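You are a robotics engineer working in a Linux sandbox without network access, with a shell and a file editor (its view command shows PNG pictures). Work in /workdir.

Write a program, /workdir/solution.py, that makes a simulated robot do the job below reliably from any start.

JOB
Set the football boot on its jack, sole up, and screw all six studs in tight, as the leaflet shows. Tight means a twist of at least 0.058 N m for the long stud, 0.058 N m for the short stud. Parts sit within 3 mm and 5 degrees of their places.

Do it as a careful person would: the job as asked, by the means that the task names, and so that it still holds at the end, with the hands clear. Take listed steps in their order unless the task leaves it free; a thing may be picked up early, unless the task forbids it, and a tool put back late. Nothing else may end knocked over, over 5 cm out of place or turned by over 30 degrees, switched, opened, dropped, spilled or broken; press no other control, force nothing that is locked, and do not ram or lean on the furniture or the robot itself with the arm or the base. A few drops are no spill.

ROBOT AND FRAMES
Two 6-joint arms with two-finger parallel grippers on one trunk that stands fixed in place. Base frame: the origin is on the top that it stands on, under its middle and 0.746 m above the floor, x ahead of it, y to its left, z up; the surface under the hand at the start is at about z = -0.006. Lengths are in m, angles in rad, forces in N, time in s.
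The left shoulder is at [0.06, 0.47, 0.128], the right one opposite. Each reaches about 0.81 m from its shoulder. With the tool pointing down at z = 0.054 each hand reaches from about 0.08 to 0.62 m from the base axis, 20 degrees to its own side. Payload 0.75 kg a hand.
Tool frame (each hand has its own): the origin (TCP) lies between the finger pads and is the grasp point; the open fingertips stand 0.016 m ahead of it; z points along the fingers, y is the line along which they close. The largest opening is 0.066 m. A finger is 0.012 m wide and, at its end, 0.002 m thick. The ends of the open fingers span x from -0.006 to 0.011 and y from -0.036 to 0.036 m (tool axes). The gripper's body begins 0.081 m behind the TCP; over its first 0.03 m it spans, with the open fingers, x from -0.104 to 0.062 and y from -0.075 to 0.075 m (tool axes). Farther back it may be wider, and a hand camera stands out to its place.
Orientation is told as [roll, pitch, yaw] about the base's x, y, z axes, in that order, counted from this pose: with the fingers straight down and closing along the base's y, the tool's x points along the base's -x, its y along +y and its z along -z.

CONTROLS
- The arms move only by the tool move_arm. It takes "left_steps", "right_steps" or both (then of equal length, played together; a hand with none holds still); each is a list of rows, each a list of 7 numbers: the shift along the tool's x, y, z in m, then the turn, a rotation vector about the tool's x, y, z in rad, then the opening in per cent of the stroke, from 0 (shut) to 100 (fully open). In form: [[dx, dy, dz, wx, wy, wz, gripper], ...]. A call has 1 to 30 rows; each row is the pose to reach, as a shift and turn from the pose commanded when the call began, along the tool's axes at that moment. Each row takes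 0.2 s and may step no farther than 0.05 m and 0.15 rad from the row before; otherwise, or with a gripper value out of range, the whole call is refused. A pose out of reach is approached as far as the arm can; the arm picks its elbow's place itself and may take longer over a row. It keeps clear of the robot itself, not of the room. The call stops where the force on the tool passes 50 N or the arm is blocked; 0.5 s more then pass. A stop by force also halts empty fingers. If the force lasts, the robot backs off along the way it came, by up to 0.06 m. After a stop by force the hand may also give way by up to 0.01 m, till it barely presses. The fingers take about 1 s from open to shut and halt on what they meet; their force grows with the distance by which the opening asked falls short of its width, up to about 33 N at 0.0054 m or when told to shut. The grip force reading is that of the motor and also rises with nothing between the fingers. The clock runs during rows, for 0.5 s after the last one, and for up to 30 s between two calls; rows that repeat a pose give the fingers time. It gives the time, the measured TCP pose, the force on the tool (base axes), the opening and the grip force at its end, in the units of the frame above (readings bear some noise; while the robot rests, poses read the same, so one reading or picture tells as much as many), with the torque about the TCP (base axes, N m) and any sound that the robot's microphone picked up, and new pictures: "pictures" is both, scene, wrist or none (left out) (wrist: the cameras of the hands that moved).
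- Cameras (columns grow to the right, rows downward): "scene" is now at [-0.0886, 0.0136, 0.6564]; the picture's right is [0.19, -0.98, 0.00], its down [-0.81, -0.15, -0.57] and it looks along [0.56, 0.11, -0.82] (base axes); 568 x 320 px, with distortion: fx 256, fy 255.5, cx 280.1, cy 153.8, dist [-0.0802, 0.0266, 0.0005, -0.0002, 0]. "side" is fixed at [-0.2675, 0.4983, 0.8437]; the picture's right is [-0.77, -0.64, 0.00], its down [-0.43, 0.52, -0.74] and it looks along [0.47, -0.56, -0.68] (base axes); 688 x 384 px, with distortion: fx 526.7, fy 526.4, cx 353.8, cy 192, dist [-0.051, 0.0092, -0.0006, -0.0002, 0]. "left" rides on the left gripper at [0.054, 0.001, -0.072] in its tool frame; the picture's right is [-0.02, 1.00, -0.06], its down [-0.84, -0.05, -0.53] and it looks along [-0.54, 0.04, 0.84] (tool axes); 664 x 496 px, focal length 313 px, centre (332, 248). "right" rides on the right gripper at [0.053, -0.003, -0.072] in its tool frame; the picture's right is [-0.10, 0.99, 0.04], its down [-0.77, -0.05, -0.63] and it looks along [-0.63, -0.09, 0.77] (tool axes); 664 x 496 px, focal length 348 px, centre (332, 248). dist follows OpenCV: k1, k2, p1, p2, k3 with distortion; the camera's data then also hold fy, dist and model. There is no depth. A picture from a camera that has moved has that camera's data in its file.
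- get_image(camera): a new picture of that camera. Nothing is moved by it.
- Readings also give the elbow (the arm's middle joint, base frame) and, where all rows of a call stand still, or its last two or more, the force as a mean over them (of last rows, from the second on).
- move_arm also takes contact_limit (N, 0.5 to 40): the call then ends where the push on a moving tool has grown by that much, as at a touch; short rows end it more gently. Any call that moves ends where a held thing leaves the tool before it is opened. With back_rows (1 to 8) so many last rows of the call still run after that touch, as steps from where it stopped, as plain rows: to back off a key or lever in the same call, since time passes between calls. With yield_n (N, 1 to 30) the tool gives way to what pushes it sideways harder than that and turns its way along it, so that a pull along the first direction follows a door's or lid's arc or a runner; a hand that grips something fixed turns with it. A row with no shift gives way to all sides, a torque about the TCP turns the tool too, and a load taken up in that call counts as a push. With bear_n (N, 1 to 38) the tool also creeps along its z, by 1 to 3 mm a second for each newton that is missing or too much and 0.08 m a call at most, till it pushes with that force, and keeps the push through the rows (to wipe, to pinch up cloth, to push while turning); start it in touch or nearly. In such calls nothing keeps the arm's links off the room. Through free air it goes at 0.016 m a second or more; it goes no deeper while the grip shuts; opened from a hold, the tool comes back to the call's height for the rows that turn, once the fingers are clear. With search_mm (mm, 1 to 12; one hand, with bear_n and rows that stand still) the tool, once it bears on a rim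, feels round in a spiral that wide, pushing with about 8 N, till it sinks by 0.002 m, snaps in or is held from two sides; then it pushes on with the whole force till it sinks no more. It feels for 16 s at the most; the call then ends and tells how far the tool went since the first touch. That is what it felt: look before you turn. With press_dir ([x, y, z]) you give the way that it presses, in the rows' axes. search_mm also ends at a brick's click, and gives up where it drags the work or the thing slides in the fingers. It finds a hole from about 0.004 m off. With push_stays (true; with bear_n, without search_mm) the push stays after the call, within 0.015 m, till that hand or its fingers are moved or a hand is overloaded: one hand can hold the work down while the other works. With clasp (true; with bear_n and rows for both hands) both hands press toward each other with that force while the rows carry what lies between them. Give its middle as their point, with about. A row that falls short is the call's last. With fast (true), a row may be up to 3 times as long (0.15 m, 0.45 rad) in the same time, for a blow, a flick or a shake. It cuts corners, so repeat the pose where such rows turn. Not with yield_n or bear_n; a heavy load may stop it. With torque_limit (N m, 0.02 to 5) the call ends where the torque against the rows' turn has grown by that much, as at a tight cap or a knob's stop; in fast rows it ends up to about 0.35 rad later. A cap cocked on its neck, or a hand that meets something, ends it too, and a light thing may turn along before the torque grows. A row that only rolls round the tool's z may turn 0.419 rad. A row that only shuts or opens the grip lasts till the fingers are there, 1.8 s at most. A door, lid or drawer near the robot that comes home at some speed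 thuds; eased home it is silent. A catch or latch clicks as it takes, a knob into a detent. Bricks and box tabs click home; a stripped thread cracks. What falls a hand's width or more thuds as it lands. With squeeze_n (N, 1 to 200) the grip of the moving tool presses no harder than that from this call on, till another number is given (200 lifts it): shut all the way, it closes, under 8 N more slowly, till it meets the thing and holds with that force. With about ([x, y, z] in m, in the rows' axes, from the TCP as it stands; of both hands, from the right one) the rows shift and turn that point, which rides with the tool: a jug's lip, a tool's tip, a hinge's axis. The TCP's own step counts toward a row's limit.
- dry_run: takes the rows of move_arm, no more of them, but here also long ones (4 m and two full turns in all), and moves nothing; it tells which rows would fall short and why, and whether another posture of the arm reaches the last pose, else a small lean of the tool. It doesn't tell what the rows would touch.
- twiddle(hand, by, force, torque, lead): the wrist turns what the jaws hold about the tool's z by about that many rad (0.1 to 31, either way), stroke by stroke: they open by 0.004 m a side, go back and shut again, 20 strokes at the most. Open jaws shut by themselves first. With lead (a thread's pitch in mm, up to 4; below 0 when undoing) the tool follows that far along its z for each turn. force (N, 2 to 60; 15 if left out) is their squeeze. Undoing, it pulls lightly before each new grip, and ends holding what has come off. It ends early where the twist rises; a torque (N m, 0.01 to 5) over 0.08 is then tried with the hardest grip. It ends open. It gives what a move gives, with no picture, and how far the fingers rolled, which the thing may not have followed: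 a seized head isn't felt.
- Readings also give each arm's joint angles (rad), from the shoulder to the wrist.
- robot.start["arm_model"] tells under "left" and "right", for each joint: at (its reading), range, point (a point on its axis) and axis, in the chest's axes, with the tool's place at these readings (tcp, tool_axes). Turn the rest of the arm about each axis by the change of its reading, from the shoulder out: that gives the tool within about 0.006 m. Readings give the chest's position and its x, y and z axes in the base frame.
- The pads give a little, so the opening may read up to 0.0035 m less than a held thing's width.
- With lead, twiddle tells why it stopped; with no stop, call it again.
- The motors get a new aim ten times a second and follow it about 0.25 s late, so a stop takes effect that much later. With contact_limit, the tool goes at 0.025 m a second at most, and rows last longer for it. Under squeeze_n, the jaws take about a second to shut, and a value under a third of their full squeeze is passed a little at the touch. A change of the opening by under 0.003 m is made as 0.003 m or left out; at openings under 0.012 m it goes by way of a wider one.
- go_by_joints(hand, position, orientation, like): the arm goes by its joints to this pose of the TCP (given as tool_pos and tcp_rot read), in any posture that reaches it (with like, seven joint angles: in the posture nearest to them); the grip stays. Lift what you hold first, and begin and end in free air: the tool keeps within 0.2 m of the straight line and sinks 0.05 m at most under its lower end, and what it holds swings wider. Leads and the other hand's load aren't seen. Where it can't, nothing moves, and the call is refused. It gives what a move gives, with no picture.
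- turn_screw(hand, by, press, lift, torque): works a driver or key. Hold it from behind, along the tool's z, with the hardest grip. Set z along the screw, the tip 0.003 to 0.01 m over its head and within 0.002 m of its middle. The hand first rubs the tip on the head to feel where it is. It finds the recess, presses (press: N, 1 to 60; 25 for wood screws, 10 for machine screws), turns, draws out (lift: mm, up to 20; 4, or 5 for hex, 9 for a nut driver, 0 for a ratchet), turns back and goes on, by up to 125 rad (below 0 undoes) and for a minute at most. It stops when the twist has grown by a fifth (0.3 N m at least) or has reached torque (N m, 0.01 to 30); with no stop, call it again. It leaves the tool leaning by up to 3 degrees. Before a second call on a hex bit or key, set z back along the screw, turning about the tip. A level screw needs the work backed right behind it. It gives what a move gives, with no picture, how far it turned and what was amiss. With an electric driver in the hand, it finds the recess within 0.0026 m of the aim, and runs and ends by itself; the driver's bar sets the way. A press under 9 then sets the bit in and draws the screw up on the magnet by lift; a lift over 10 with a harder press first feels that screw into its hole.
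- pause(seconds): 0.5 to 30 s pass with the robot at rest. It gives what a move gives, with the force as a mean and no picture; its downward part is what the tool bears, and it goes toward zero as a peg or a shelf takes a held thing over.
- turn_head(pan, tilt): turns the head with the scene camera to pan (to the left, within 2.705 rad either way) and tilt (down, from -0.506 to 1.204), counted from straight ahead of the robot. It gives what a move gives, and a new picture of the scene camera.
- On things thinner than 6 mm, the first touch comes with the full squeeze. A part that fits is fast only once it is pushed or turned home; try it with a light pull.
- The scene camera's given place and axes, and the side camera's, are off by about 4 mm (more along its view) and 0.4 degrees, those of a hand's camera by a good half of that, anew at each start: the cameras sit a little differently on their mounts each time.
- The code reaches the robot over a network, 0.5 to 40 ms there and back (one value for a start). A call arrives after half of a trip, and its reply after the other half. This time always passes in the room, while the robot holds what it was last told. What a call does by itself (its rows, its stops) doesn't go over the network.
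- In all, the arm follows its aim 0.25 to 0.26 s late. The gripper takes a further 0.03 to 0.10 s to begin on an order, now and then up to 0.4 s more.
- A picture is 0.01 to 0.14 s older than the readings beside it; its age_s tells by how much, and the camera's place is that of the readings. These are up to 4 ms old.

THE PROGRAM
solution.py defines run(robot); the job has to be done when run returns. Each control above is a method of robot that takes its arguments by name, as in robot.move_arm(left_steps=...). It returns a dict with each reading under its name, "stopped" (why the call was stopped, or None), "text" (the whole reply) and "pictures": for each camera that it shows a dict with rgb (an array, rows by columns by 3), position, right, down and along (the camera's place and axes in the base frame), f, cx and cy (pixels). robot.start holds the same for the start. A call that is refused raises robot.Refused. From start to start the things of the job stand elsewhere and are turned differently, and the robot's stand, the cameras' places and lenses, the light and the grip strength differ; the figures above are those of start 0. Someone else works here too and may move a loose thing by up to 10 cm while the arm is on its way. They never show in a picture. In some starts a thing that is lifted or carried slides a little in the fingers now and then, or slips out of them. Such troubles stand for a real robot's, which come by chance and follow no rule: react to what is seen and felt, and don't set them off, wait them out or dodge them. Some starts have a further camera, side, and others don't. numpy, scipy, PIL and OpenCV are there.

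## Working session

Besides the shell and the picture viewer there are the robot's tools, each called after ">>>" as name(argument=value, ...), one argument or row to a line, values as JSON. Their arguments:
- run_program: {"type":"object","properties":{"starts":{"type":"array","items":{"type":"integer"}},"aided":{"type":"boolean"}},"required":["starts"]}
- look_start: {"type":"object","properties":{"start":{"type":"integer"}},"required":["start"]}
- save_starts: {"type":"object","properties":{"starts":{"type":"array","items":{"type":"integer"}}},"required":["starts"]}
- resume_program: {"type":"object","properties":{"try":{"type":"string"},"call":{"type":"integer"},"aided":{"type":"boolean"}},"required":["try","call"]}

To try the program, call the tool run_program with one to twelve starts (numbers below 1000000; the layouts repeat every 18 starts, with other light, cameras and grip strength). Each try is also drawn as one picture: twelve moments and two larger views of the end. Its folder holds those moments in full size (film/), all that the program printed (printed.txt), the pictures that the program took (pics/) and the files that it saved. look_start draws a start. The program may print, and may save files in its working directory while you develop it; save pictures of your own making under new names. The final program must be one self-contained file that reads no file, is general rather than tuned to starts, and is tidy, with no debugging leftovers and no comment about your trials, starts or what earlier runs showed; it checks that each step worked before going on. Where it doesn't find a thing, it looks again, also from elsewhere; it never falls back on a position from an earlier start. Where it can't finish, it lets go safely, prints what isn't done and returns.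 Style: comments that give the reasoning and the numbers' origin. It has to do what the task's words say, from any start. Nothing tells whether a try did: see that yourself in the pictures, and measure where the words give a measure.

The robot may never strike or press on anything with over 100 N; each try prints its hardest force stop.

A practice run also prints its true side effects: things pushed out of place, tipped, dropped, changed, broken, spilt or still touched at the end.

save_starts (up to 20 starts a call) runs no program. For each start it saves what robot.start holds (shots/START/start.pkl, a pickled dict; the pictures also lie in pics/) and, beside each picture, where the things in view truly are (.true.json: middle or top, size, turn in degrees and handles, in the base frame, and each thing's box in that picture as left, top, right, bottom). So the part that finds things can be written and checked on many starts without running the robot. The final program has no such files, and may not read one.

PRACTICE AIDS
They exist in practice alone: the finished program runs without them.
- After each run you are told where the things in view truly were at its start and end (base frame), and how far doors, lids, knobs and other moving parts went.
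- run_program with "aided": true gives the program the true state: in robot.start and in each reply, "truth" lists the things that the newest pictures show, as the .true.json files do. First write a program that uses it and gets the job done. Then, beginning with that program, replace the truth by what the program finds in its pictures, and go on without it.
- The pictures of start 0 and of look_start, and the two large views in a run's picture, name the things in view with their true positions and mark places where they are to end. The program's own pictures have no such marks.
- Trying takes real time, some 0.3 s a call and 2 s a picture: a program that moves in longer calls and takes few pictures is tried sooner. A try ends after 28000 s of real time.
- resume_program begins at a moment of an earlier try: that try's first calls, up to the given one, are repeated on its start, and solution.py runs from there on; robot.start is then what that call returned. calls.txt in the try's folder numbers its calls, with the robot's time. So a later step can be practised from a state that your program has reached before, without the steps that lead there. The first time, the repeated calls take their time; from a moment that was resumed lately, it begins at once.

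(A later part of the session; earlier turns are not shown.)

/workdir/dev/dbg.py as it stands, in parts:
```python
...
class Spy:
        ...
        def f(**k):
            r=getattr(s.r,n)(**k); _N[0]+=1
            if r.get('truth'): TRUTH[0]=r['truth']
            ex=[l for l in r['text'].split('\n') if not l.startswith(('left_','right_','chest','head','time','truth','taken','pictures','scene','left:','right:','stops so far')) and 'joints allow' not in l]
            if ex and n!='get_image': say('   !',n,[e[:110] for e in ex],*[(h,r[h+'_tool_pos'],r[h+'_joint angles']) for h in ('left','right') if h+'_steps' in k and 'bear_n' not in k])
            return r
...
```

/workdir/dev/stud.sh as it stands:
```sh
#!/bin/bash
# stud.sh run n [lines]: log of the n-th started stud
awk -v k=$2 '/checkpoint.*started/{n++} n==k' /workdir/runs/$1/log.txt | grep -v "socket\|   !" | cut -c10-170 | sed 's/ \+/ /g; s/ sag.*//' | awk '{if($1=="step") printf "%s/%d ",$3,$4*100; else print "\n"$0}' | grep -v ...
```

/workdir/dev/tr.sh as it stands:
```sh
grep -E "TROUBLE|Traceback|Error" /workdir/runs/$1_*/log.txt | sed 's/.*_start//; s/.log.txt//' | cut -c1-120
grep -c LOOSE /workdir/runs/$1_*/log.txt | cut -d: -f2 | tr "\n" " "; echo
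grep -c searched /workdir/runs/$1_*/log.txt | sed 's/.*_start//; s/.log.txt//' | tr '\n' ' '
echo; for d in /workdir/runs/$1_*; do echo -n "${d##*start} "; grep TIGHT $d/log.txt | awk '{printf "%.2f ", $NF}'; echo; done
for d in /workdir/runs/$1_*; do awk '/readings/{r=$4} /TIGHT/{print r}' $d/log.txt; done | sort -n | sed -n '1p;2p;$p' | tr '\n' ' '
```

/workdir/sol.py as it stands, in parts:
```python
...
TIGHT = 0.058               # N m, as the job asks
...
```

>>> run_program(
  starts=[290,291,292,293,294,295,296,297,298,299,300,301],
)

```text
start 290: the program ran to its end; ended at 1315 s after 828 calls; force stops 0; side effects: none; picture: runs/081_start290/film.png
truly, at the start (base frame, m): football boot middle [0.244, 0.239, 0.035], turned 150.0 degrees; long stud middle [0.143, 0.042, 0.003], turned 59.0 degrees; long stud middle [0.261, -0.28, 0.003], turned 76.0 degrees; short stud middle [0.107, -0.066, 0.003], turned -162.0 degrees; short stud middle [0.322, -0.028, 0.003], turned 168.0 degrees; short stud middle [0.294, -0.166, 0.003], turned 3.0 degrees; short stud middle [0.144, -0.25, 0.003], turned 143.0 degrees; leaflet middle [0.486, -0.096, 0.128], turned -107.0 degrees
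truly, at the end (base frame, m): football boot middle [0.245, 0.004, 0.065], turned -104.0 degrees; long stud middle [0.249, 0.067, 0.11], turned -127.0 degrees; long stud middle [0.281, 0.059, 0.11], turned -140.0 degrees; short stud middle [0.224, -0.007, 0.107], turned -171.0 degrees; short stud middle [0.21, -0.048, 0.107], turned -32.0 degrees; short stud middle [0.263, -0.017, 0.108], turned -42.0 degrees; short stud middle [0.249, -0.058, 0.107], turned -49.0 degrees
Done: the boot sits on its jack and all six studs are tight.

start 291: the program ran to its end; ended at 1343 s after 859 calls; force stops 0; side effects: none; picture: runs/081_start291/film.png
truly, at the start (base frame, m): football boot middle [0.241, 0.068, 0.035], turned -172.0 degrees; long stud middle [0.208, -0.017, 0.004], turned 18.0 degrees; long stud middle [0.294, -0.23, 0.004], turned 125.0 degrees; short stud middle [0.348, -0.079, 0.004], turned -94.0 degrees; short stud middle [0.35, -0.211, 0.004], turned -153.0 degrees; short stud middle [0.343, -0.126, 0.004], turned -113.0 degrees; short stud middle [0.125, -0.242, 0.004], turned 139.0 degrees; leaflet middle [0.551, -0.174, 0.129], turned -99.0 degrees
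truly, at the end (base frame, m): football boot middle [0.262, -0.094, 0.065], turned -106.0 degrees; long stud middle [0.299, -0.04, 0.11], turned 51.0 degrees; long stud middle [0.267, -0.031, 0.11], turned -108.0 degrees; short stud middle [0.241, -0.104, 0.107], turned -74.0 degrees; short stud middle [0.226, -0.145, 0.107], turned -133.0 degrees; short stud middle [0.279, -0.115, 0.107], turned 35.0 degrees; short stud middle [0.264, -0.155, 0.107], turned 58.0 degrees; leaflet middle [0.551, -0.174, 0.129], turned -99.0 degrees
Done: the boot sits on its jack and all six studs are tight.

start 292: the program ran to its end; ended at 1224 s after 793 calls; force stops 0; side effects: none; picture: runs/081_start292/film.png
truly, at the start (base frame, m): football boot middle [0.157, 0.244, 0.038], turned -111.0 degrees; long stud middle [0.297, 0.054, 0.004], turned 139.0 degrees; long stud middle [0.34, -0.04, 0.004], turned -82.0 degrees; short stud middle [0.153, 0.032, 0.004], turned 70.0 degrees; short stud middle [0.384, -0.156, 0.004], turned -48.0 degrees; short stud middle [0.298, 0.141, 0.004], turned -5.0 degrees; short stud middle [0.253, -0.081, 0.004], turned -77.0 degrees; leaflet middle [0.503, 0.044, 0.129], turned -76.0 degrees
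truly, at the end (base frame, m): football boot middle [0.227, 0.027, 0.069], turned -83.0 degrees; long stud middle [0.241, 0.095, 0.117], turned 92.0 degrees; long stud middle [0.207, 0.091, 0.117], turned -21.0 degrees; short stud middle [0.252, 0.014, 0.114], turned 137.0 degrees; short stud middle [0.254, -0.032, 0.114], turned 26.0 degrees; short stud middle [0.211, 0.009, 0.114], turned -118.0 degrees; short stud middle [0.213, -0.037, 0.114], turned 61.0 degrees
Done: the boot sits on its jack and all six studs are tight.

start 293: the program ran to its end; ended at 1275 s after 819 calls; force stops 0; side effects: none; picture: runs/081_start293/film.png
truly, at the start (base frame, m): football boot middle [0.266, 0.287, 0.04], turned -173.0 degrees; long stud middle [0.381, 0.026, 0.007], turned 169.0 degrees; long stud middle [0.19, 0.123, 0.017], turned -142.0 degrees; short stud middle [0.126, -0.032, 0.007], turned 146.0 degrees; short stud middle [0.265, 0.103, 0.017], turned 157.0 degrees; short stud middle [0.16, -0.157, 0.007], turned -97.0 degrees; short stud middle [0.208, 0.093, 0.017], turned -9.0 degrees
truly, at the end (base frame, m): football boot middle [0.221, 0.074, 0.072], turned -83.0 degrees; long stud middle [0.2, 0.137, 0.119], turned -108.0 degrees; long stud middle [0.235, 0.142, 0.119], turned 136.0 degrees; short stud middle [0.207, 0.01, 0.116], turned 32.0 degrees; short stud middle [0.205, 0.056, 0.117], turned -141.0 degrees; short stud middle [0.248, 0.015, 0.116], turned 7.0 degrees; short stud middle [0.246, 0.061, 0.117], turned 109.0 degrees
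Done: the boot sits on its jack and all six studs are tight.

start 294: the program ran to its end; ended at 1282 s after 826 calls; force stops 0; side effects: none; picture: runs/081_start294/film.png
truly, at the start (base frame, m): football boot middle [0.233, 0.288, 0.029], turned -157.0 degrees; long stud middle [0.306, -0.076, -0.002], turned -85.0 degrees; long stud middle [0.189, 0.12, -0.002], turned 96.0 degrees; short stud middle [0.417, -0.075, -0.002], turned 46.0 degrees; short stud middle [0.151, -0.025, -0.002], turned 93.0 degrees; short stud middle [0.316, 0.139, -0.001], turned 171.0 degrees; short stud middle [0.291, 0.024, 0.007], turned 60.0 degrees; leaflet middle [0.576, -0.009, 0.124], turned -94.0 degrees
truly, at the end (base frame, m): football boot middle [0.274, 0.044, 0.058], turned -97.0 degrees; long stud middle [0.269, 0.106, 0.102], turned -49.0 degrees; long stud middle [0.301, 0.102, 0.102], turned 166.0 degrees; short stud middle [0.247, -0.01, 0.1], turned 108.0 degrees; short stud middle [0.285, -0.015, 0.1], turned 95.0 degrees; short stud middle [0.255, 0.032, 0.1], turned -50.0 degrees; short stud middle [0.294, 0.027, 0.1], turned -170.0 degrees
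Done: the boot sits on its jack and all six studs are tight.

start 295: the program ran to its end; ended at 1464 s after 911 calls; force stops 0; side effects: none; picture: runs/081_start295/film.png
truly, at the start (base frame, m): football boot middle [0.287, 0.248, 0.032], turned -110.0 degrees; long stud middle [0.265, -0.012, 0.001], turned -67.0 degrees; long stud middle [0.237, 0.04, 0.001], turned 105.0 degrees; short stud middle [0.224, -0.047, 0.001], turned -122.0 degrees; short stud middle [0.47, -0.179, 0.001], turned 62.0 degrees; short stud middle [0.286, 0.102, 0.01], turned 49.0 degrees; short stud middle [0.483, -0.114, 0.001], turned -61.0 degrees; leaflet middle [0.612, 0.174, 0.126], turned -80.0 degrees
truly, at the end (base frame, m): football boot middle [0.318, 0.059, 0.061], turned -83.0 degrees; long stud middle [0.299, 0.118, 0.105], turned -18.0 degrees; long stud middle [0.331, 0.121, 0.105], turned -159.0 degrees; short stud middle [0.302, 0.042, 0.103], turned -42.0 degrees; short stud middle [0.304, -0.001, 0.102], turned 81.0 degrees; short stud middle [0.341, 0.046, 0.103], turned 173.0 degrees; short stud middle [0.342, 0.004, 0.102], turned 70.0 degrees
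Done: the boot sits on its jack and all six studs are tight.

start 296: the program ran to its end; ended at 1426 s after 912 calls; force stops 0; side effects: none; picture: runs/081_start296/film.png
truly, at the start (base frame, m): football boot middle [0.276, 0.222, 0.037], turned -154.0 degrees; long stud middle [0.194, -0.173, 0.005], turned 167.0 degrees; long stud middle [0.287, -0.052, 0.015], turned -51.0 degrees; short stud middle [0.308, -0.163, 0.005], turned 40.0 degrees; short stud middle [0.368, -0.079, 0.005], turned 149.0 degrees; short stud middle [0.229, 0.08, 0.005], turned 148.0 degrees; short stud middle [0.291, -0.323, 0.005], turned 81.0 degrees; leaflet middle [0.532, -0.184, 0.131], turned -98.0 degrees
truly, at the end (base frame, m): football boot middle [0.29, -0.026, 0.066], turned -98.0 degrees; long stud middle [0.286, 0.037, 0.111], turned 76.0 degrees; long stud middle [0.319, 0.033, 0.111], turned 19.0 degrees; short stud middle [0.27, -0.038, 0.109], turned 120.0 degrees; short stud middle [0.261, -0.08, 0.108], turned -84.0 degrees; short stud middle [0.309, -0.044, 0.109], turned 18.0 degrees; short stud middle [0.3, -0.086, 0.108], turned -111.0 degrees; leaflet middle [0.532, -0.184, 0.131], turned -98.0 degrees
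Done: the boot sits on its jack and all six studs are tight.

start 297: the program ran to its end; ended at 1534 s after 964 calls; force stops 0; side effects: none; picture: runs/081_start297/film.png
truly, at the start (base frame, m): football boot middle [0.226, 0.215, 0.039], turned -118.0 degrees; long stud middle [0.277, -0.036, 0.016], turned 35.0 degrees; long stud middle [0.282, -0.301, 0.006], turned 55.0 degrees; short stud middle [0.344, -0.071, 0.016], turned 7.0 degrees; short stud middle [0.315, -0.12, 0.006], turned -107.0 degrees; short stud middle [0.247, 0.047, 0.016], turned 64.0 degrees; short stud middle [0.234, -0.223, 0.006], turned 134.0 degrees; leaflet middle [0.524, 0.059, 0.132], turned -60.0 degrees
truly, at the end (base frame, m): football boot middle [0.274, -0.023, 0.069], turned -78.0 degrees; long stud middle [0.281, 0.043, 0.115], turned -11.0 degrees; long stud middle [0.248, 0.036, 0.115], turned -17.0 degrees; short stud middle [0.259, -0.042, 0.113], turned -27.0 degrees; short stud middle [0.305, -0.077, 0.112], turned 117.0 degrees; short stud middle [0.299, -0.033, 0.113], turned -116.0 degrees; short stud middle [0.265, -0.086, 0.112], turned 104.0 degrees
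Done: the boot sits on its jack and all six studs are tight.

start 298: the program ran to its end; ended at 1255 s after 824 calls; force stops 0; side effects: none; picture: runs/081_start298/film.png
truly, at the start (base frame, m): football boot middle [0.219, 0.255, 0.033], turned -104.0 degrees; long stud middle [0.378, -0.231, 0.001], turned 82.0 degrees; long stud middle [0.285, -0.225, 0.001], turned 105.0 degrees; short stud middle [0.405, 0.096, 0.001], turned -136.0 degrees; short stud middle [0.398, -0.055, 0.001], turned -13.0 degrees; short stud middle [0.281, 0.055, 0.01], turned -9.0 degrees; short stud middle [0.207, -0.093, 0.001], turned -161.0 degrees; leaflet middle [0.581, 0.027, 0.126], turned -90.0 degrees
truly, at the end (base frame, m): football boot middle [0.282, 0.037, 0.064], turned -90.0 degrees; long stud middle [0.269, 0.101, 0.11], turned 142.0 degrees; long stud middle [0.303, 0.1, 0.11], turned -84.0 degrees; short stud middle [0.304, 0.021, 0.108], turned -5.0 degrees; short stud middle [0.301, -0.024, 0.108], turned -112.0 degrees; short stud middle [0.264, 0.021, 0.108], turned 127.0 degrees; short stud middle [0.26, -0.024, 0.107], turned -91.0 degrees
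Done: the boot sits on its jack and all six studs are tight.

start 299: the program ran to its end; ended at 1382 s after 840 calls; force stops 0; side effects: none; picture: runs/081_start299/film.png
truly, at the start (base frame, m): football boot middle [0.359, 0.169, 0.03], turned 176.0 degrees; long stud middle [0.336, -0.126, -0.001], turned 157.0 degrees; long stud middle [0.253, -0.013, 0.008], turned 175.0 degrees; short stud middle [0.357, -0.234, -0.001], turned 121.0 degrees; short stud middle [0.155, 0.024, -0.001], turned 52.0 degrees; short stud middle [0.247, -0.091, 0.008], turned -151.0 degrees; short stud middle [0.106, -0.209, -0.001], turned -177.0 degrees; leaflet middle [0.522, -0.101, 0.124], turned -100.0 degrees
truly, at the end (base frame, m): football boot middle [0.254, -0.022, 0.06], turned -99.0 degrees; long stud middle [0.284, 0.036, 0.105], turned 86.0 degrees; long stud middle [0.252, 0.041, 0.105], turned 154.0 degrees; short stud middle [0.223, -0.076, 0.102], turned 76.0 degrees; short stud middle [0.273, -0.04, 0.102], turned 163.0 degrees; short stud middle [0.234, -0.034, 0.102], turned -63.0 degrees; short stud middle [0.262, -0.083, 0.102], turned 83.0 degrees
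Done: the boot sits on its jack and all six studs are tight.

start 300: the program ran to its end; ended at 1388 s after 884 calls; force stops 0; side effects: none; picture: runs/081_start300/film.png
truly, at the start (base frame, m): football boot middle [0.208, 0.14, 0.034], turned -138.0 degrees; long stud middle [0.213, -0.08, 0.002], turned 7.0 degrees; long stud middle [0.369, -0.038, 0.002], turned 11.0 degrees; short stud middle [0.281, -0.045, 0.011], turned -5.0 degrees; short stud middle [0.27, 0.007, 0.012], turned -68.0 degrees; short stud middle [0.38, -0.176, 0.002], turned -93.0 degrees; short stud middle [0.188, -0.14, 0.002], turned -96.0 degrees; leaflet middle [0.529, 0.082, 0.127], turned -71.0 degrees
truly, at the end (base frame, m): football boot middle [0.264, -0.015, 0.064], turned -83.0 degrees; long stud middle [0.277, 0.05, 0.109], turned 126.0 degrees; long stud middle [0.243, 0.046, 0.109], turned 154.0 degrees; short stud middle [0.288, -0.027, 0.107], turned -8.0 degrees; short stud middle [0.25, -0.076, 0.107], turned 106.0 degrees; short stud middle [0.29, -0.071, 0.107], turned -105.0 degrees; short stud middle [0.248, -0.032, 0.107], turned 147.0 degrees
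Done: the boot sits on its jack and all six studs are tight.

start 301: the program ran to its end; ended at 1387 s after 874 calls; force stops 0; side effects: none; picture: runs/081_start301/film.png
truly, at the start (base frame, m): football boot middle [0.363, 0.158, 0.034], turned -167.0 degrees; long stud middle [0.28, 0.068, 0.002], turned -93.0 degrees; long stud middle [0.175, 0.052, 0.002], turned -126.0 degrees; short stud middle [0.333, -0.101, 0.002], turned 142.0 degrees; short stud middle [0.117, -0.195, 0.002], turned -161.0 degrees; short stud middle [0.396, -0.045, 0.002], turned -58.0 degrees; short stud middle [0.388, 0.037, 0.002], turned -30.0 degrees; leaflet middle [0.537, -0.117, 0.128], turned -99.0 degrees
truly, at the end (base frame, m): football boot middle [0.255, -0.033, 0.065], turned -106.0 degrees; long stud middle [0.259, 0.031, 0.11], turned 51.0 degrees; long stud middle [0.292, 0.022, 0.11], turned -3.0 degrees; short stud middle [0.218, -0.084, 0.107], turned -112.0 degrees; short stud middle [0.256, -0.095, 0.107], turned -65.0 degrees; short stud middle [0.272, -0.054, 0.108], turned 30.0 degrees; short stud middle [0.233, -0.043, 0.108], turned 139.0 degrees
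Done: the boot sits on its jack and all six studs are tight.
```

```bash
cd /workdir && cat >> dev/tr.sh <<'E'
for d in /workdir/runs/$1_*; do awk '/readings/{r=$4} /TIGHT/{print r}' $d/log.txt; done | sort -n | sed -n '1p;2p;$p' | tr '\n' ' '
E
bash dev/tr.sh 081
```

```text
290: 714 1011 TROUBLE a long stud no longer lies as it was seen
291:  74  168 TROUBLE a short stud no longer lies as it was seen
297:  87  180 TROUBLE a long stud no longer lies as it was seen
297: 139  259 TROUBLE a long stud no longer lies as it was seen
300:  69  165 TROUBLE a short stud no longer lies as it was seen
301: 121  267 TROUBLE the left arm was stopped in row 8 (left hand): the held thing left the tool; the commanded pose is
0 0 0 0 1 2 0 0 1 0 3 0 
290:4 291:1 292:1 293:1 294:1 295:1 296:1 297:1 298:2 299:1 300:1 301:1 
290 5.90 5.88 5.89 5.89 5.83 5.89 
291 5.73 5.72 5.70 5.71 5.70 5.67 
292 4.72 4.75 4.74 4.73 4.93 4.72 
293 4.81 4.80 4.80 4.78 4.81 4.81 
294 5.62 5.60 5.59 5.60 5.62 5.61 
295 6.62 6.63 6.65 6.62 6.70 6.70 
296 6.13 6.11 6.12 5.93 6.30 6.14 
297 6.59 6.54 6.57 6.54 6.57 6.53 
298 5.14 5.13 5.13 5.13 5.15 5.15 
299 4.65 4.67 4.65 4.83 4.65 4.66 
300 5.16 5.16 5.17 5.17 5.17 5.19 
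301 6.07 6.11 6.06 6.05 6.08 6.08 
0.139 0.146 0.437 
```

```bash
cd /workdir; bash dev/stud.sh 081_start296 4 16; echo; bash dev/stud.sh 081_start296 3 40 | tail -14;  echo; bash dev/stud.sh 081_start296 5 14
```

```text
 checkpoint 580 started
 standing 62 0.595 0.658 [ 0.08 -0.33 10.49] gap 5.219 0.008 est y75 t0 | truth None
 regrip [-1.25 -0.25 0.44] w13.8 g8 F[-1.3 -3.2 -0.1] T[0.03 0.15 0.03]
 regrip [-0.03 -0.44 -0.69] w13.8 g6 F[ 1.1 0.6 -0.9] T[-0.02 0.12 0.11]
 regrip [0.81 0.32 0.64] w13.8 g4 F[4.5 5.9 0. ] T[-0.13 0.09 0.02]
 regrip [1.67 0.87 0.01] w13.8 g9 F[5.1 5.9 2.3] T[0.04 0.08 0.13]
 regrip [ 0.06 -0.69 0.25] w13.9 g6 F[-2.4 -4.6 0.5] T[-0.04 -0.12 -0.01]
 regrip [ 0.54 -0.22 0.68] w14.1 g6 F[ 0.4 -0.9 -0.8] T[-0.06 0.02 0. ]
 regrip [-0.53 -0.23 0.24] w13.3 g19 F[ 0.1 -1.6 0.8] T[-0.05 0.08 0.05]
13.3/8 13.3/10 13.3/13 13.3/9 13.3/16 13.3/11 13.3/8 13.3/14 13.3/12 13.3/10 13.3/11 13.3/11 13.3/11 13.3/11 13.3/8 13.3/17 13.3/10 13.3/11 13.3/13 13.3/10 13.3/9 13.3/10 13.3/13 13.3/13 
 regrip [0.54 0.41 0.58] w13.3 g19 F[1.9 1.9 0.4] T[0.01 0.15 0.08]
13.3/8 13.3/9 13.3/12 13.3/10 13.3/14 13.3/14 13.3/15 13.3/17 13.3/16 13.3/42 
 readings 0.276 0.238 0.120 5.931
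 standing 64 0.610 0.648 [ 0.13 -0.12 4.81] gap -0.460 0.008 est y99 t0 | truth None
 TIGHT short 1 5.931
 checkpoint 668 next stud

 readings 0.324 0.058 0.121 6.121
 standing 57 0.595 0.641 [ 0.18 -0.09 4.86] gap -0.413 0.040 est y108 t0 | truth None
 TIGHT short 3 6.121
 checkpoint 549 next stud
 plan right 1 slant 55.000
 pick 59 right short 1.594 [-0.45 -0.16 0.33] [ 0.42 -0.84 -25.25] 1.616 est y81 t89 | truth None
 gripped [-0.76 0.29 -1.19] 0.015
 in hand 60 0.477 0.494 [-0.52 -0.9 2.51] est y-134 t0 | truth None
 so 0.477 0.489 [-0.5 -0.74 -0.02] [-0. -0. 0.]
 down [-1.53 0.59 2.44] [ 1.82 -0.77 1.22] w12.9 g30 F[5.5 1.2 3.3] T[-0.29 0.14 0.13]
 in hand 61 0.499 0.507 [ 0.05 -3.52 1.67] est y-117 t2 | truth None
 so 0.499 0.499 [ 0.03 -3.35 -0. ] [ 0. -0. 0.56]
 caught? [ 0. -0. 0.55] [-0.18 0.21 -0.47] [-0.32 0.38 -0.87] w12.9 g30 F[ 9.1 4.3 -2.9] T[-0.11 -0.12 0.16]
 push 4.000 0.383 [ 0.46 -0.12 0.21] w12.9 g30 F[ 16.5 15.7 -10.2] T[-0.11 -0.06 -0.05]

 checkpoint 698 started
 standing 69 0.498 0.451 [ 0.11 0.47 11.02] gap 5.749 -0.019 est y85 t0 | truth None
 regrip [-1.17 1.24 -0.47] w13.9 g4 F[-2.9 5. 0.2] T[-0.04 -0.1 -0.02]
 regrip [-1.37 0.44 -0.86] w13.8 g8 F[ 3.9 -7.5 2.4] T[ 0.13 0.14 -0.05]
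 regrip [-0.07 -0.86 -0.74] w13.8 g6 F[ 1.8 -2.2 0.2] T[-0.09 -0.01 0. ]
 regrip [-0.17 -0.06 -0.95] w13.9 g6 F[ 0.4 -0.9 -0.1] T[-0.06 0.02 0.06]
 regrip [ 0.34 -0.25 -0.85] w13.8 g6 F[-0.4 -0.5 -0.3] T[-0.08 -0.05 -0.06]
 regrip [ 0.14 -0.06 0.34] w13.8 g6 F[-5.1 7.9 -0.4] T[-0.05 0.01 0.14]
 regrip [ 0.55 -0.85 0.25] w13.8 g9 F[-0.8 0.2 -0.2] T[-0.07 -0.21 0.05]
 regrip [-0.26 -0.64 -1.06] w13.4 g19 F[ 0.3 -0.4 -1.1] T[ 0.01 -0.05 0.03]
13.3/11 13.3/7 13.3/3 13.3/10 13.3/6 13.3/11 13.3/12 13.3/9 13.3/7 13.3/9 13.3/15 13.3/14 13.3/19 13.3/15 13.3/14 13.3/13 13.3/12 13.3/24 13.3/22 13.3/18 13.3/17 13.3/14 13.3/14 13.3/16 13.3/16 
 regrip [-2.77 -0.85 -0.96] w13.3 g19 F[ 0.8 -2.3 -0.6] T[ 0.01 0.04 -0.02]
13.3/7 13.3/8 13.3/15 13.3/17 13.4/37 
 readings 0.250 0.238 0.130 6.290
```

```bash
cd /workdir && python3 dev/final.py && cp solution.py dev/clean_082.py && diff dev/clean_071.py solution.py
```

```text
lines 2705 longest 109 False []
2a3
> import contextlib
395c396
<     def swing(self, by, point, **options):
---
>     def swing(self, by, point):
398,399c399
<         goal = self.tool @ pose(swing, -HAND * UP) @ shift(HAND * UP)
<         return self.follow([joints_for(self.side, goal)], **options)
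---
>         self.through([self.tool @ pose(swing, -HAND * UP) @ shift(HAND * UP)])
2220c2220,2222
<     others, everything = Solids(shop.things(but=stud)), Solids(shop.things())
---
>     # The bolts stand only 3 mm proud of the plate, but the tips pass lower than that.
>     bolts = [rod(top - 0.01 * UP, top, 5.5 * stud.mm) for top in carry(shop.bench.jack, BOLTS * stud.mm)]
>     others, everything = Solids(shop.things(but=stud) + bolts), Solids(shop.things() + bolts)
2255c2257,2261
<     arm.settle(start, 0.016 * UP, along=MM)
---
>     sag = arm.sag.copy()
>     short = -arm.settle(start, 0.016 * UP, along=MM)[2]
>     if short > MM:          # the tip has come down on something and would drag or jam there
>         arm.sag, end = sag, raised(end, short + MM)
>         arm.line(raised(start, short + MM))
2393,2400c2399
<         arm.line(raised(tool, 0.016), 0.008)
<         arm.line(raised(tool, 0.007), 0.003)
<         miss = arm.settle(raised(tool, 0.004), tip, 0.6 * MM, MM)
<         # Straight down from the pose that was reached, so that no joint has to turn back. The
<         # mouth's height is known to 2 mm; the soft arm turns the rest into a few newtons.
<         down = raised(arm.tool, miss[2] - 0.009)
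<         turned = pose(rot_z(-CATCH), mouth) @ shift(-mouth) @ down
<         caught = True       # in doubt, let go: a caught stud would lift the boot off its jack
---
>         caught = False
2401a2401,2408
>             arm.line(raised(tool, 0.016), 0.008)
>             arm.line(raised(tool, 0.007), 0.003)
>             miss = arm.settle(raised(tool, 0.004), tip, 0.6 * MM, MM)
>             # Straight down from the pose that was reached, so that no joint has to turn back. The
>             # mouth's height is known to 2 mm; the soft arm turns the rest into a few newtons.
>             down = raised(arm.tool, miss[2] - 0.009)
>             turned = pose(rot_z(-CATCH), mouth) @ shift(-mouth) @ down
>             caught = True   # in doubt, let go: a caught stud would lift the boot off its jack
2404a2412,2419
>             if caught:
>                 return
>             # Straight up: turning back down here could let the thread take after all.
>             arm.line(raised(arm.tool, HOVER), 0.006, free=False)
>         except Trouble:
>             # One that has left the fingers here may stand in the socket; the next look will tell.
>             caught = caught or arm.grip(0) < 0.003
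>             raise
2412,2415d2426
<         if caught:
<             return
<         # Straight up: turning back down here could let the thread take after all.
<         arm.line(raised(arm.tool, HOVER), 0.006, free=False)
2574a2586,2594
> def look_in_socket(shop, socket):
>     """Suppose that a stud stands in this socket; the look strikes it off again if none does."""
>     stud = Stud(KINDS[socket], stud_in(shop, socket, 0), shop.bench.mm)
>     stud.socket = socket
>     shop.studs.append(stud)
>     with contextlib.suppress(Trouble):
>         see_standing_stud(shop, stud, from_both_sides(shop, stud, turning_arm(shop, stud)))
> 
> 
2589a2610,2612
>         for socket in empty:
>             if all(stud.tight for stud in shop.studs if stud.kind == kind):     # none was found
>                 look_in_socket(shop, socket)
```

>>> run_program(
  starts=[302,303,304,305,306,307,308,309,310,311,312,313],
)

```text
start 302: the program ran to its end; ended at 1478 s after 910 calls; force stops 0; side effects: none; picture: runs/082_start302/film.png
truly, at the start (base frame, m): football boot middle [0.236, 0.244, 0.035], turned 175.0 degrees; long stud middle [0.315, -0.022, 0.003], turned 5.0 degrees; long stud middle [0.193, -0.117, 0.003], turned 5.0 degrees; short stud middle [0.254, -0.109, 0.003], turned -33.0 degrees; short stud middle [0.373, -0.169, 0.003], turned -127.0 degrees; short stud middle [0.172, -0.013, 0.003], turned -136.0 degrees; short stud middle [0.264, 0.103, 0.003], turned 117.0 degrees; leaflet middle [0.524, -0.055, 0.128], turned -95.0 degrees
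truly, at the end (base frame, m): football boot middle [0.239, -0.001, 0.066], turned -97.0 degrees; long stud middle [0.234, 0.065, 0.113], turned 21.0 degrees; long stud middle [0.268, 0.06, 0.113], turned -119.0 degrees; short stud middle [0.25, -0.063, 0.11], turned -99.0 degrees; short stud middle [0.209, -0.058, 0.11], turned 145.0 degrees; short stud middle [0.219, -0.014, 0.11], turned 177.0 degrees; short stud middle [0.259, -0.019, 0.11], turned -162.0 degrees
Done: the boot sits on its jack and all six studs are tight.

start 303: the program ran to its end; ended at 1406 s after 912 calls; force stops 0; side effects: none; picture: runs/082_start303/film.png
truly, at the start (base frame, m): football boot middle [0.155, 0.234, 0.038], turned -175.0 degrees; long stud middle [0.184, -0.168, 0.006], turned -51.0 degrees; long stud middle [0.414, -0.069, 0.006], turned 37.0 degrees; short stud middle [0.228, -0.29, 0.006], turned 100.0 degrees; short stud middle [0.269, 0.0, 0.016], turned -180.0 degrees; short stud middle [0.336, 0.09, 0.006], turned -157.0 degrees; short stud middle [0.221, -0.112, 0.006], turned 48.0 degrees; leaflet middle [0.532, 0.055, 0.131], turned -84.0 degrees
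truly, at the end (base frame, m): football boot middle [0.247, 0.025, 0.069], turned -83.0 degrees; long stud middle [0.227, 0.087, 0.115], turned 86.0 degrees; long stud middle [0.261, 0.091, 0.115], turned 104.0 degrees; short stud middle [0.274, -0.033, 0.112], turned -114.0 degrees; short stud middle [0.231, 0.007, 0.113], turned 82.0 degrees; short stud middle [0.272, 0.012, 0.113], turned -81.0 degrees; short stud middle [0.233, -0.038, 0.113], turned -128.0 degrees
Done: the boot sits on its jack and all six studs are tight.

start 304: the program ran to its end; ended at 1368 s after 825 calls; force stops 0; side effects: none; picture: runs/082_start304/film.png
truly, at the start (base frame, m): football boot middle [0.265, 0.266, 0.036], turned -132.0 degrees; long stud middle [0.223, 0.044, 0.005], turned -34.0 degrees; long stud middle [0.171, -0.087, 0.005], turned 53.0 degrees; short stud middle [0.434, -0.138, 0.005], turned -119.0 degrees; short stud middle [0.276, 0.085, 0.014], turned 164.0 degrees; short stud middle [0.421, 0.127, 0.005], turned -69.0 degrees; short stud middle [0.33, -0.224, 0.005], turned 38.0 degrees; leaflet middle [0.605, 0.098, 0.13], turned -87.0 degrees
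truly, at the end (base frame, m): football boot middle [0.291, 0.079, 0.066], turned -87.0 degrees; long stud middle [0.309, 0.142, 0.111], turned -10.0 degrees; long stud middle [0.276, 0.141, 0.111], turned -35.0 degrees; short stud middle [0.312, 0.021, 0.108], turned -158.0 degrees; short stud middle [0.313, 0.065, 0.109], turned -2.0 degrees; short stud middle [0.274, 0.063, 0.108], turned 133.0 degrees; short stud middle [0.272, 0.02, 0.108], turned 125.0 degrees
Done: the boot sits on its jack and all six studs are tight.

start 305: the program ran to its end; ended at 1394 s after 868 calls; force stops 0; side effects: none; picture: runs/082_start305/film.png
truly, at the start (base frame, m): football boot middle [0.173, 0.209, 0.033], turned -134.0 degrees; long stud middle [0.094, -0.102, 0.001], turned 89.0 degrees; long stud middle [0.127, -0.245, 0.001], turned -179.0 degrees; short stud middle [0.372, 0.034, 0.001], turned 112.0 degrees; short stud middle [0.091, -0.159, 0.001], turned -101.0 degrees; short stud middle [0.163, 0.009, 0.001], turned 109.0 degrees; short stud middle [0.161, -0.268, 0.001], turned -127.0 degrees
truly, at the end (base frame, m): football boot middle [0.242, 0.015, 0.064], turned -99.0 degrees; long stud middle [0.273, 0.075, 0.11], turned -51.0 degrees; long stud middle [0.239, 0.081, 0.11], turned -19.0 degrees; short stud middle [0.251, -0.047, 0.107], turned -39.0 degrees; short stud middle [0.211, -0.041, 0.107], turned -5.0 degrees; short stud middle [0.262, -0.004, 0.108], turned -175.0 degrees; short stud middle [0.221, 0.003, 0.108], turned 115.0 degrees
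Done: the boot sits on its jack and all six studs are tight.

start 306: the program ran to its end; ended at 1355 s after 899 calls; force stops 0; side effects: none; picture: runs/082_start306/film.png
truly, at the start (base frame, m): football boot middle [0.278, 0.18, 0.034], turned -162.0 degrees; long stud middle [0.246, -0.271, 0.002], turned -180.0 degrees; long stud middle [0.353, -0.266, 0.002], turned 103.0 degrees; short stud middle [0.303, 0.022, 0.011], turned 146.0 degrees; short stud middle [0.208, -0.091, 0.002], turned 4.0 degrees; short stud middle [0.258, -0.304, 0.002], turned -148.0 degrees; short stud middle [0.328, -0.309, 0.002], turned -128.0 degrees; leaflet middle [0.494, -0.037, 0.127], turned -77.0 degrees
truly, at the end (base frame, m): football boot middle [0.263, -0.015, 0.065], turned -78.0 degrees; long stud middle [0.237, 0.045, 0.112], turned -88.0 degrees; long stud middle [0.271, 0.052, 0.112], turned -86.0 degrees; short stud middle [0.249, -0.034, 0.109], turned -104.0 degrees; short stud middle [0.255, -0.079, 0.109], turned 72.0 degrees; short stud middle [0.289, -0.026, 0.109], turned 36.0 degrees; short stud middle [0.295, -0.07, 0.109], turned 80.0 degrees
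Done: the boot sits on its jack and all six studs are tight.

start 307: the program ran to its end; ended at 1320 s after 826 calls; force stops 0; side effects: none; picture: runs/082_start307/film.png
truly, at the start (base frame, m): football boot middle [0.365, 0.205, 0.028], turned 166.0 degrees; long stud middle [0.23, -0.145, -0.003], turned 159.0 degrees; long stud middle [0.444, 0.109, -0.003], turned 175.0 degrees; short stud middle [0.306, 0.016, 0.007], turned 74.0 degrees; short stud middle [0.21, -0.217, -0.003], turned 19.0 degrees; short stud middle [0.223, -0.004, -0.003], turned -59.0 degrees; short stud middle [0.475, 0.043, -0.003], turned 160.0 degrees; leaflet middle [0.605, 0.038, 0.123], turned -91.0 degrees
truly, at the end (base frame, m): football boot middle [0.327, 0.041, 0.058], turned -92.0 degrees; long stud middle [0.317, 0.102, 0.102], turned -144.0 degrees; long stud middle [0.349, 0.101, 0.102], turned 34.0 degrees; short stud middle [0.348, 0.025, 0.099], turned 57.0 degrees; short stud middle [0.344, -0.017, 0.099], turned -42.0 degrees; short stud middle [0.305, -0.016, 0.099], turned -178.0 degrees; short stud middle [0.31, 0.027, 0.099], turned -169.0 degrees
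Done: the boot sits on its jack and all six studs are tight.

start 308: the program ran to its end; ended at 1626 s after 989 calls; force stops 1, the hardest at 62 N; side effects: none; picture: runs/082_start308/film.png
truly, at the start (base frame, m): football boot middle [0.244, 0.239, 0.035], turned 150.0 degrees; long stud middle [0.143, 0.042, 0.003], turned 59.0 degrees; long stud middle [0.261, -0.28, 0.003], turned 76.0 degrees; short stud middle [0.107, -0.066, 0.003], turned -162.0 degrees; short stud middle [0.322, -0.028, 0.003], turned 168.0 degrees; short stud middle [0.294, -0.166, 0.003], turned 3.0 degrees; short stud middle [0.144, -0.25, 0.003], turned 143.0 degrees; leaflet middle [0.486, -0.096, 0.128], turned -107.0 degrees
truly, at the end (base frame, m): football boot middle [0.246, 0.004, 0.065], turned -105.0 degrees; long stud middle [0.25, 0.067, 0.11], turned -156.0 degrees; long stud middle [0.282, 0.059, 0.11], turned -44.0 degrees; short stud middle [0.21, -0.048, 0.107], turned 13.0 degrees; short stud middle [0.225, -0.007, 0.108], turned -167.0 degrees; short stud middle [0.249, -0.058, 0.107], turned -53.0 degrees; short stud middle [0.263, -0.017, 0.108], turned -37.0 degrees
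Done: the boot sits on its jack and all six studs are tight.

start 309: the program ran to its end; ended at 1384 s after 838 calls; force stops 0; side effects: none; picture: runs/082_start309/film.png
truly, at the start (base frame, m): football boot middle [0.241, 0.068, 0.035], turned -172.0 degrees; long stud middle [0.208, -0.017, 0.004], turned 18.0 degrees; long stud middle [0.294, -0.23, 0.004], turned 125.0 degrees; short stud middle [0.348, -0.079, 0.004], turned -94.0 degrees; short stud middle [0.35, -0.211, 0.004], turned -153.0 degrees; short stud middle [0.343, -0.126, 0.004], turned -113.0 degrees; short stud middle [0.125, -0.242, 0.004], turned 139.0 degrees; leaflet middle [0.551, -0.174, 0.129], turned -99.0 degrees
truly, at the end (base frame, m): football boot middle [0.262, -0.094, 0.065], turned -106.0 degrees; long stud middle [0.299, -0.04, 0.11], turned 54.0 degrees; long stud middle [0.267, -0.031, 0.11], turned -89.0 degrees; short stud middle [0.279, -0.115, 0.107], turned 56.0 degrees; short stud middle [0.226, -0.145, 0.107], turned -98.0 degrees; short stud middle [0.241, -0.104, 0.108], turned -99.0 degrees; short stud middle [0.264, -0.156, 0.107], turned 56.0 degrees; leaflet middle [0.551, -0.174, 0.129], turned -99.0 degrees
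Done: the boot sits on its jack and all six studs are tight.

start 310: the program ran to its end; ended at 1220 s after 793 calls; force stops 0; side effects: none; picture: runs/082_start310/film.png
truly, at the start (base frame, m): football boot middle [0.157, 0.244, 0.038], turned -111.0 degrees; long stud middle [0.299, 0.056, 0.004], turned 128.0 degrees; long stud middle [0.34, -0.04, 0.004], turned -82.0 degrees; short stud middle [0.153, 0.032, 0.004], turned 70.0 degrees; short stud middle [0.384, -0.156, 0.004], turned -48.0 degrees; short stud middle [0.298, 0.141, 0.004], turned -5.0 degrees; short stud middle [0.253, -0.081, 0.004], turned -77.0 degrees; leaflet middle [0.503, 0.044, 0.129], turned -76.0 degrees
truly, at the end (base frame, m): football boot middle [0.227, 0.027, 0.069], turned -83.0 degrees; long stud middle [0.206, 0.09, 0.117], turned 80.0 degrees; long stud middle [0.24, 0.095, 0.117], turned 48.0 degrees; short stud middle [0.252, 0.014, 0.114], turned 46.0 degrees; short stud middle [0.254, -0.032, 0.114], turned 26.0 degrees; short stud middle [0.211, 0.009, 0.114], turned -83.0 degrees; short stud middle [0.213, -0.037, 0.114], turned 66.0 degrees
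Done: the boot sits on its jack and all six studs are tight.

start 311: the program ran to its end; ended at 1360 s after 840 calls; force stops 0; side effects: none; picture: runs/082_start311/film.png
truly, at the start (base frame, m): football boot middle [0.266, 0.287, 0.04], turned -173.0 degrees; long stud middle [0.381, 0.026, 0.007], turned 169.0 degrees; long stud middle [0.19, 0.123, 0.017], turned -144.0 degrees; short stud middle [0.126, -0.032, 0.007], turned 146.0 degrees; short stud middle [0.265, 0.103, 0.017], turned 157.0 degrees; short stud middle [0.16, -0.157, 0.007], turned -97.0 degrees; short stud middle [0.208, 0.093, 0.017], turned -9.0 degrees
truly, at the end (base frame, m): football boot middle [0.221, 0.074, 0.072], turned -83.0 degrees; long stud middle [0.2, 0.137, 0.119], turned -108.0 degrees; long stud middle [0.235, 0.142, 0.119], turned 102.0 degrees; short stud middle [0.207, 0.01, 0.116], turned 33.0 degrees; short stud middle [0.246, 0.061, 0.117], turned 108.0 degrees; short stud middle [0.248, 0.015, 0.116], turned -3.0 degrees; short stud middle [0.205, 0.056, 0.117], turned -133.0 degrees
Done: the boot sits on its jack and all six studs are tight.

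start 312: the program ran to its end; ended at 1404 s after 897 calls; force stops 0; side effects: none; picture: runs/082_start312/film.png
truly, at the start (base frame, m): football boot middle [0.233, 0.288, 0.029], turned -157.0 degrees; long stud middle [0.306, -0.076, -0.002], turned -85.0 degrees; long stud middle [0.189, 0.12, -0.002], turned 96.0 degrees; short stud middle [0.417, -0.075, -0.002], turned 46.0 degrees; short stud middle [0.151, -0.025, -0.002], turned 93.0 degrees; short stud middle [0.324, 0.139, -0.002], turned -6.0 degrees; short stud middle [0.291, 0.024, 0.007], turned 60.0 degrees; leaflet middle [0.576, -0.009, 0.124], turned -94.0 degrees
truly, at the end (base frame, m): football boot middle [0.274, 0.044, 0.058], turned -97.0 degrees; long stud middle [0.269, 0.106, 0.102], turned 22.0 degrees; long stud middle [0.301, 0.102, 0.102], turned 160.0 degrees; short stud middle [0.285, -0.015, 0.1], turned 91.0 degrees; short stud middle [0.247, -0.01, 0.1], turned -14.0 degrees; short stud middle [0.255, 0.032, 0.1], turned -53.0 degrees; short stud middle [0.293, 0.027, 0.1], turned 167.0 degrees
Done: the boot sits on its jack and all six studs are tight.

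start 313: the program ran to its end; ended at 1437 s after 898 calls; force stops 0; side effects: none; picture: runs/082_start313/film.png
truly, at the start (base frame, m): football boot middle [0.287, 0.248, 0.032], turned -110.0 degrees; long stud middle [0.265, -0.012, 0.001], turned -67.0 degrees; long stud middle [0.237, 0.04, 0.001], turned 105.0 degrees; short stud middle [0.224, -0.047, 0.001], turned -122.0 degrees; short stud middle [0.47, -0.179, 0.001], turned 62.0 degrees; short stud middle [0.286, 0.102, 0.01], turned 49.0 degrees; short stud middle [0.483, -0.114, 0.001], turned -61.0 degrees; leaflet middle [0.612, 0.173, 0.126], turned -80.0 degrees
truly, at the end (base frame, m): football boot middle [0.318, 0.058, 0.061], turned -83.0 degrees; long stud middle [0.299, 0.117, 0.105], turned -31.0 degrees; long stud middle [0.331, 0.121, 0.105], turned -137.0 degrees; short stud middle [0.302, 0.041, 0.103], turned -30.0 degrees; short stud middle [0.304, -0.001, 0.103], turned 81.0 degrees; short stud middle [0.341, 0.046, 0.103], turned -179.0 degrees; short stud middle [0.342, 0.003, 0.103], turned 70.0 degrees
Done: the boot sits on its jack and all six studs are tight.
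```

```bash
cd /workdir && python3 - <<'E'
for s in range(302,314):
    L=[l.split() for l in open(f'runs/082_start{s}/calls.txt')]
    out=[];n=0
    for l in L[44:]:
        if l[3]=='move_arm': n+=1
        else:
            out.append((f'{n}' if n else '')+{'get_image':'.','turn_head':'H','pause':'P'}.get(l[3],l[3])); n=0
    print(s,''.join(out))
import os
P=sorted([f[:-4] for f in os.listdir('runs/082_start308/pics') if f.endswith('png') and not f.startswith('000')],key=lambda f:int(f.split('_')[0]))
C=[l.split()[0] for l in open('runs/082_start308/calls.txt') if 'move_arm' not in l]
print(' '.join(f'{c}={p[:5]}' for c,p in list(zip(C,P))[18:]))
E
```

```text
302 1.1.1.1.1.1.1.1.2H1.1.1.1.2.1.1.1.1.3.11.9.4.14.3.15.1.1.10.2.7.2.1.4.3.4.6.9.7.1.121.1.4.9.6.7.1.95.1.3.7.8.3.2.7.8.1.61.1.3.7.5.6.1.72.1.3.7.9.7.1.67.1.4.11.9.6.1.79.1.1.
303 2.1.1.1.1.1.9.3.12.3.16.3.13.3.15.2.2.7.2.6.2.1.2.4.4.6.9.8.1.79.1.3.10.9.6.1.89.1.4.5.5.9.1.93.1.4.11.9.6.1.93.1.4.7.8.10.1.87.1.3.10.9.7.1.68.1.1.
304 .1.2.4.13.3.11.3.11.1.2.8.2.7.2.1.6.4.4.10.9.6.1.80.1.3.5.8.7.1.79.1.4.6.5.10.1.76.1.2.7.9.9.1.78.1.3.5.6.9.9.1.58.1.1.1H1.1.1.1.4.1.1.1.2.1.1.1.5.7.6.10.1.57.1.1.
305 .1.1.5.15.2.12.4.16.2.1.8.2.9.2.1.2.3.3.7.6.9.1.109.1.2.11.9.11.1.65.1.2.10.9.3.2.7.7.1.70.1.3.12.3.6.8.6.1.79.1.2.6.5.9.1.69.1.4.6.9.8.1.79.1.2.
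306 .1.1.3.15.3.13.1.2.8.2.7.2.1.2.1.3.2.6.5.8.1.125.1.3.10.5.9.1.91.1.4.8.6.6.1.91.1.4.11.3.5.5.9.1.87.1.3.6.5.7.1.83.1.3.10.9.7.1.78.1.1.
307 3.1.1.2.1.1H1.1.1.1.2.1.1.1.2.2.12.2.11.9.1.1.8.2.6.2.1.6.6.3.5.9.6.1.95.1.4.5.7.6.1.70.1.4.6.5.8.1.80.1.5.6.6.6.1.85.1.2.10.7.7.1.66.1.3.6.9.8.1.68.1.1.
308 .1.2.1.1.2.2.2.2H2.2.2.2.3.3.1.1.2.3.14.3.14.2.5.13.3.2.17.4.1.7.3.1.2.5.3.10.6.5.6.1.87.1.4.5.5.6.4.8.1.84.1.6.4.5.6.9.3.2.9.8.1.90.1.5.3.3.11.4.7.6.8.1.88.1.5.5.6.6.1.78.1.3.6.8.10.1.73.1.1.
309 1.1.1.1.1.1.1.1H1.1.1.1.2.1.1.1.1.3.13.3.17.3.14.4.12.2.2.8.2.7.2.1.2.3.3.6.7.7.1.97.1.4.6.5.7.1.63.1.3.5.5.7.1.74.1.2.7.5.6.1.74.1.2.8.9.6.1.68.1.3.10.9.6.1.73.1.1.
310 1.2.2.12.4.14.1.1.7.2.7.2.1.1.5.4.11.6.8.1.75.1.2.10.9.4.5.1.74.1.5.8.5.8.1.82.1.4.6.9.10.1.81.1.5.7.9.8.1.64.1.4.6.8.6.1.70.1.1.
311 .1.2.1.1.4.1.1.2H1.1.1.1.2.1.1.1.2.3.17.2.14.5.15.3.13.1.1.7.2.8.3.1.2.5.2.8.5.6.1.94.1.2.7.6.6.1.59.1.4.8.5.7.1.66.1.4.8.7.10.1.81.1.6.5.7.9.1.60.1.3.7.6.2.2.5.9.1.59.1.1.
312 2.1.2.3.1.2.3.1H1.1.1.1.2.1.1.1.2.3.14.3.11.4.14.4.12.1.2.8.2.7.2.1.3.4.4.7.6.6.1.108.1.4.10.9.6.1.86.1.2.7.5.7.1.79.1.4.7.8.7.1.67.1.2.6.9.8.1.72.1.3.8.9.9.1.76.1.1.
313 .1.1.1.2.1H1.1.1.1.2.1.1.2.2.3.14.4.12.3.16.2.1.7.2.7.2.1.2.1.4.4.7.9.9.1.95.1.2.6.5.9.1.91.1.5.10.9.6.1.84.1.4.9.9.7.1.91.1.3.10.9.11.1.73.1.3.6.5.9.1.67.1.1.
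50=068_l 52=071_l 54=073_l 57=077_l 60=081_l 63=084_l 66=088_s 69=091_l 72=095_l 75=098_l 78=102_l 82=107_r 86=111_r 88=113_r 90=115_r 93=119_r 97=123_r 112=140_r 116=145_r 131=162_l 134=165_l 140=172_r 154=187_r 158=192_l 161=195_l 179=215_r 184=220_r 186=222_r 194=230_r 198=235_r 200=237_r 203=240_r 209=247_r 213=251_r 224=263_r 231=270_r 237=276_r 244=284_r 246=286_r 334=377_r 336=379_r 341=385_l 347=391_r 353=397_r 360=405_r 365=410_r 374=419_r 376=421_r 461=509_r 463=511_r 470=518_l 475=523_r 481=530_r 488=537_r 498=547_r 502=551_r 505=554_r 515=565_r 524=574_r 526=576_r 617=669_r 619=671_r 625=677_l 629=682_l 633=686_l 645=698_l 650=703_l 658=711_l 665=719_l 674=728_l 676=730_l 765=821_l 767=823_l 773=829_r 779=835_r 786=842_r 793=849_l 795=851_l 874=932_l 876=934_l 880=938_l 887=945_l 896=954_l 907=965_l 909=967_l 983=1043_ 985=1045_ 987=1047_
```

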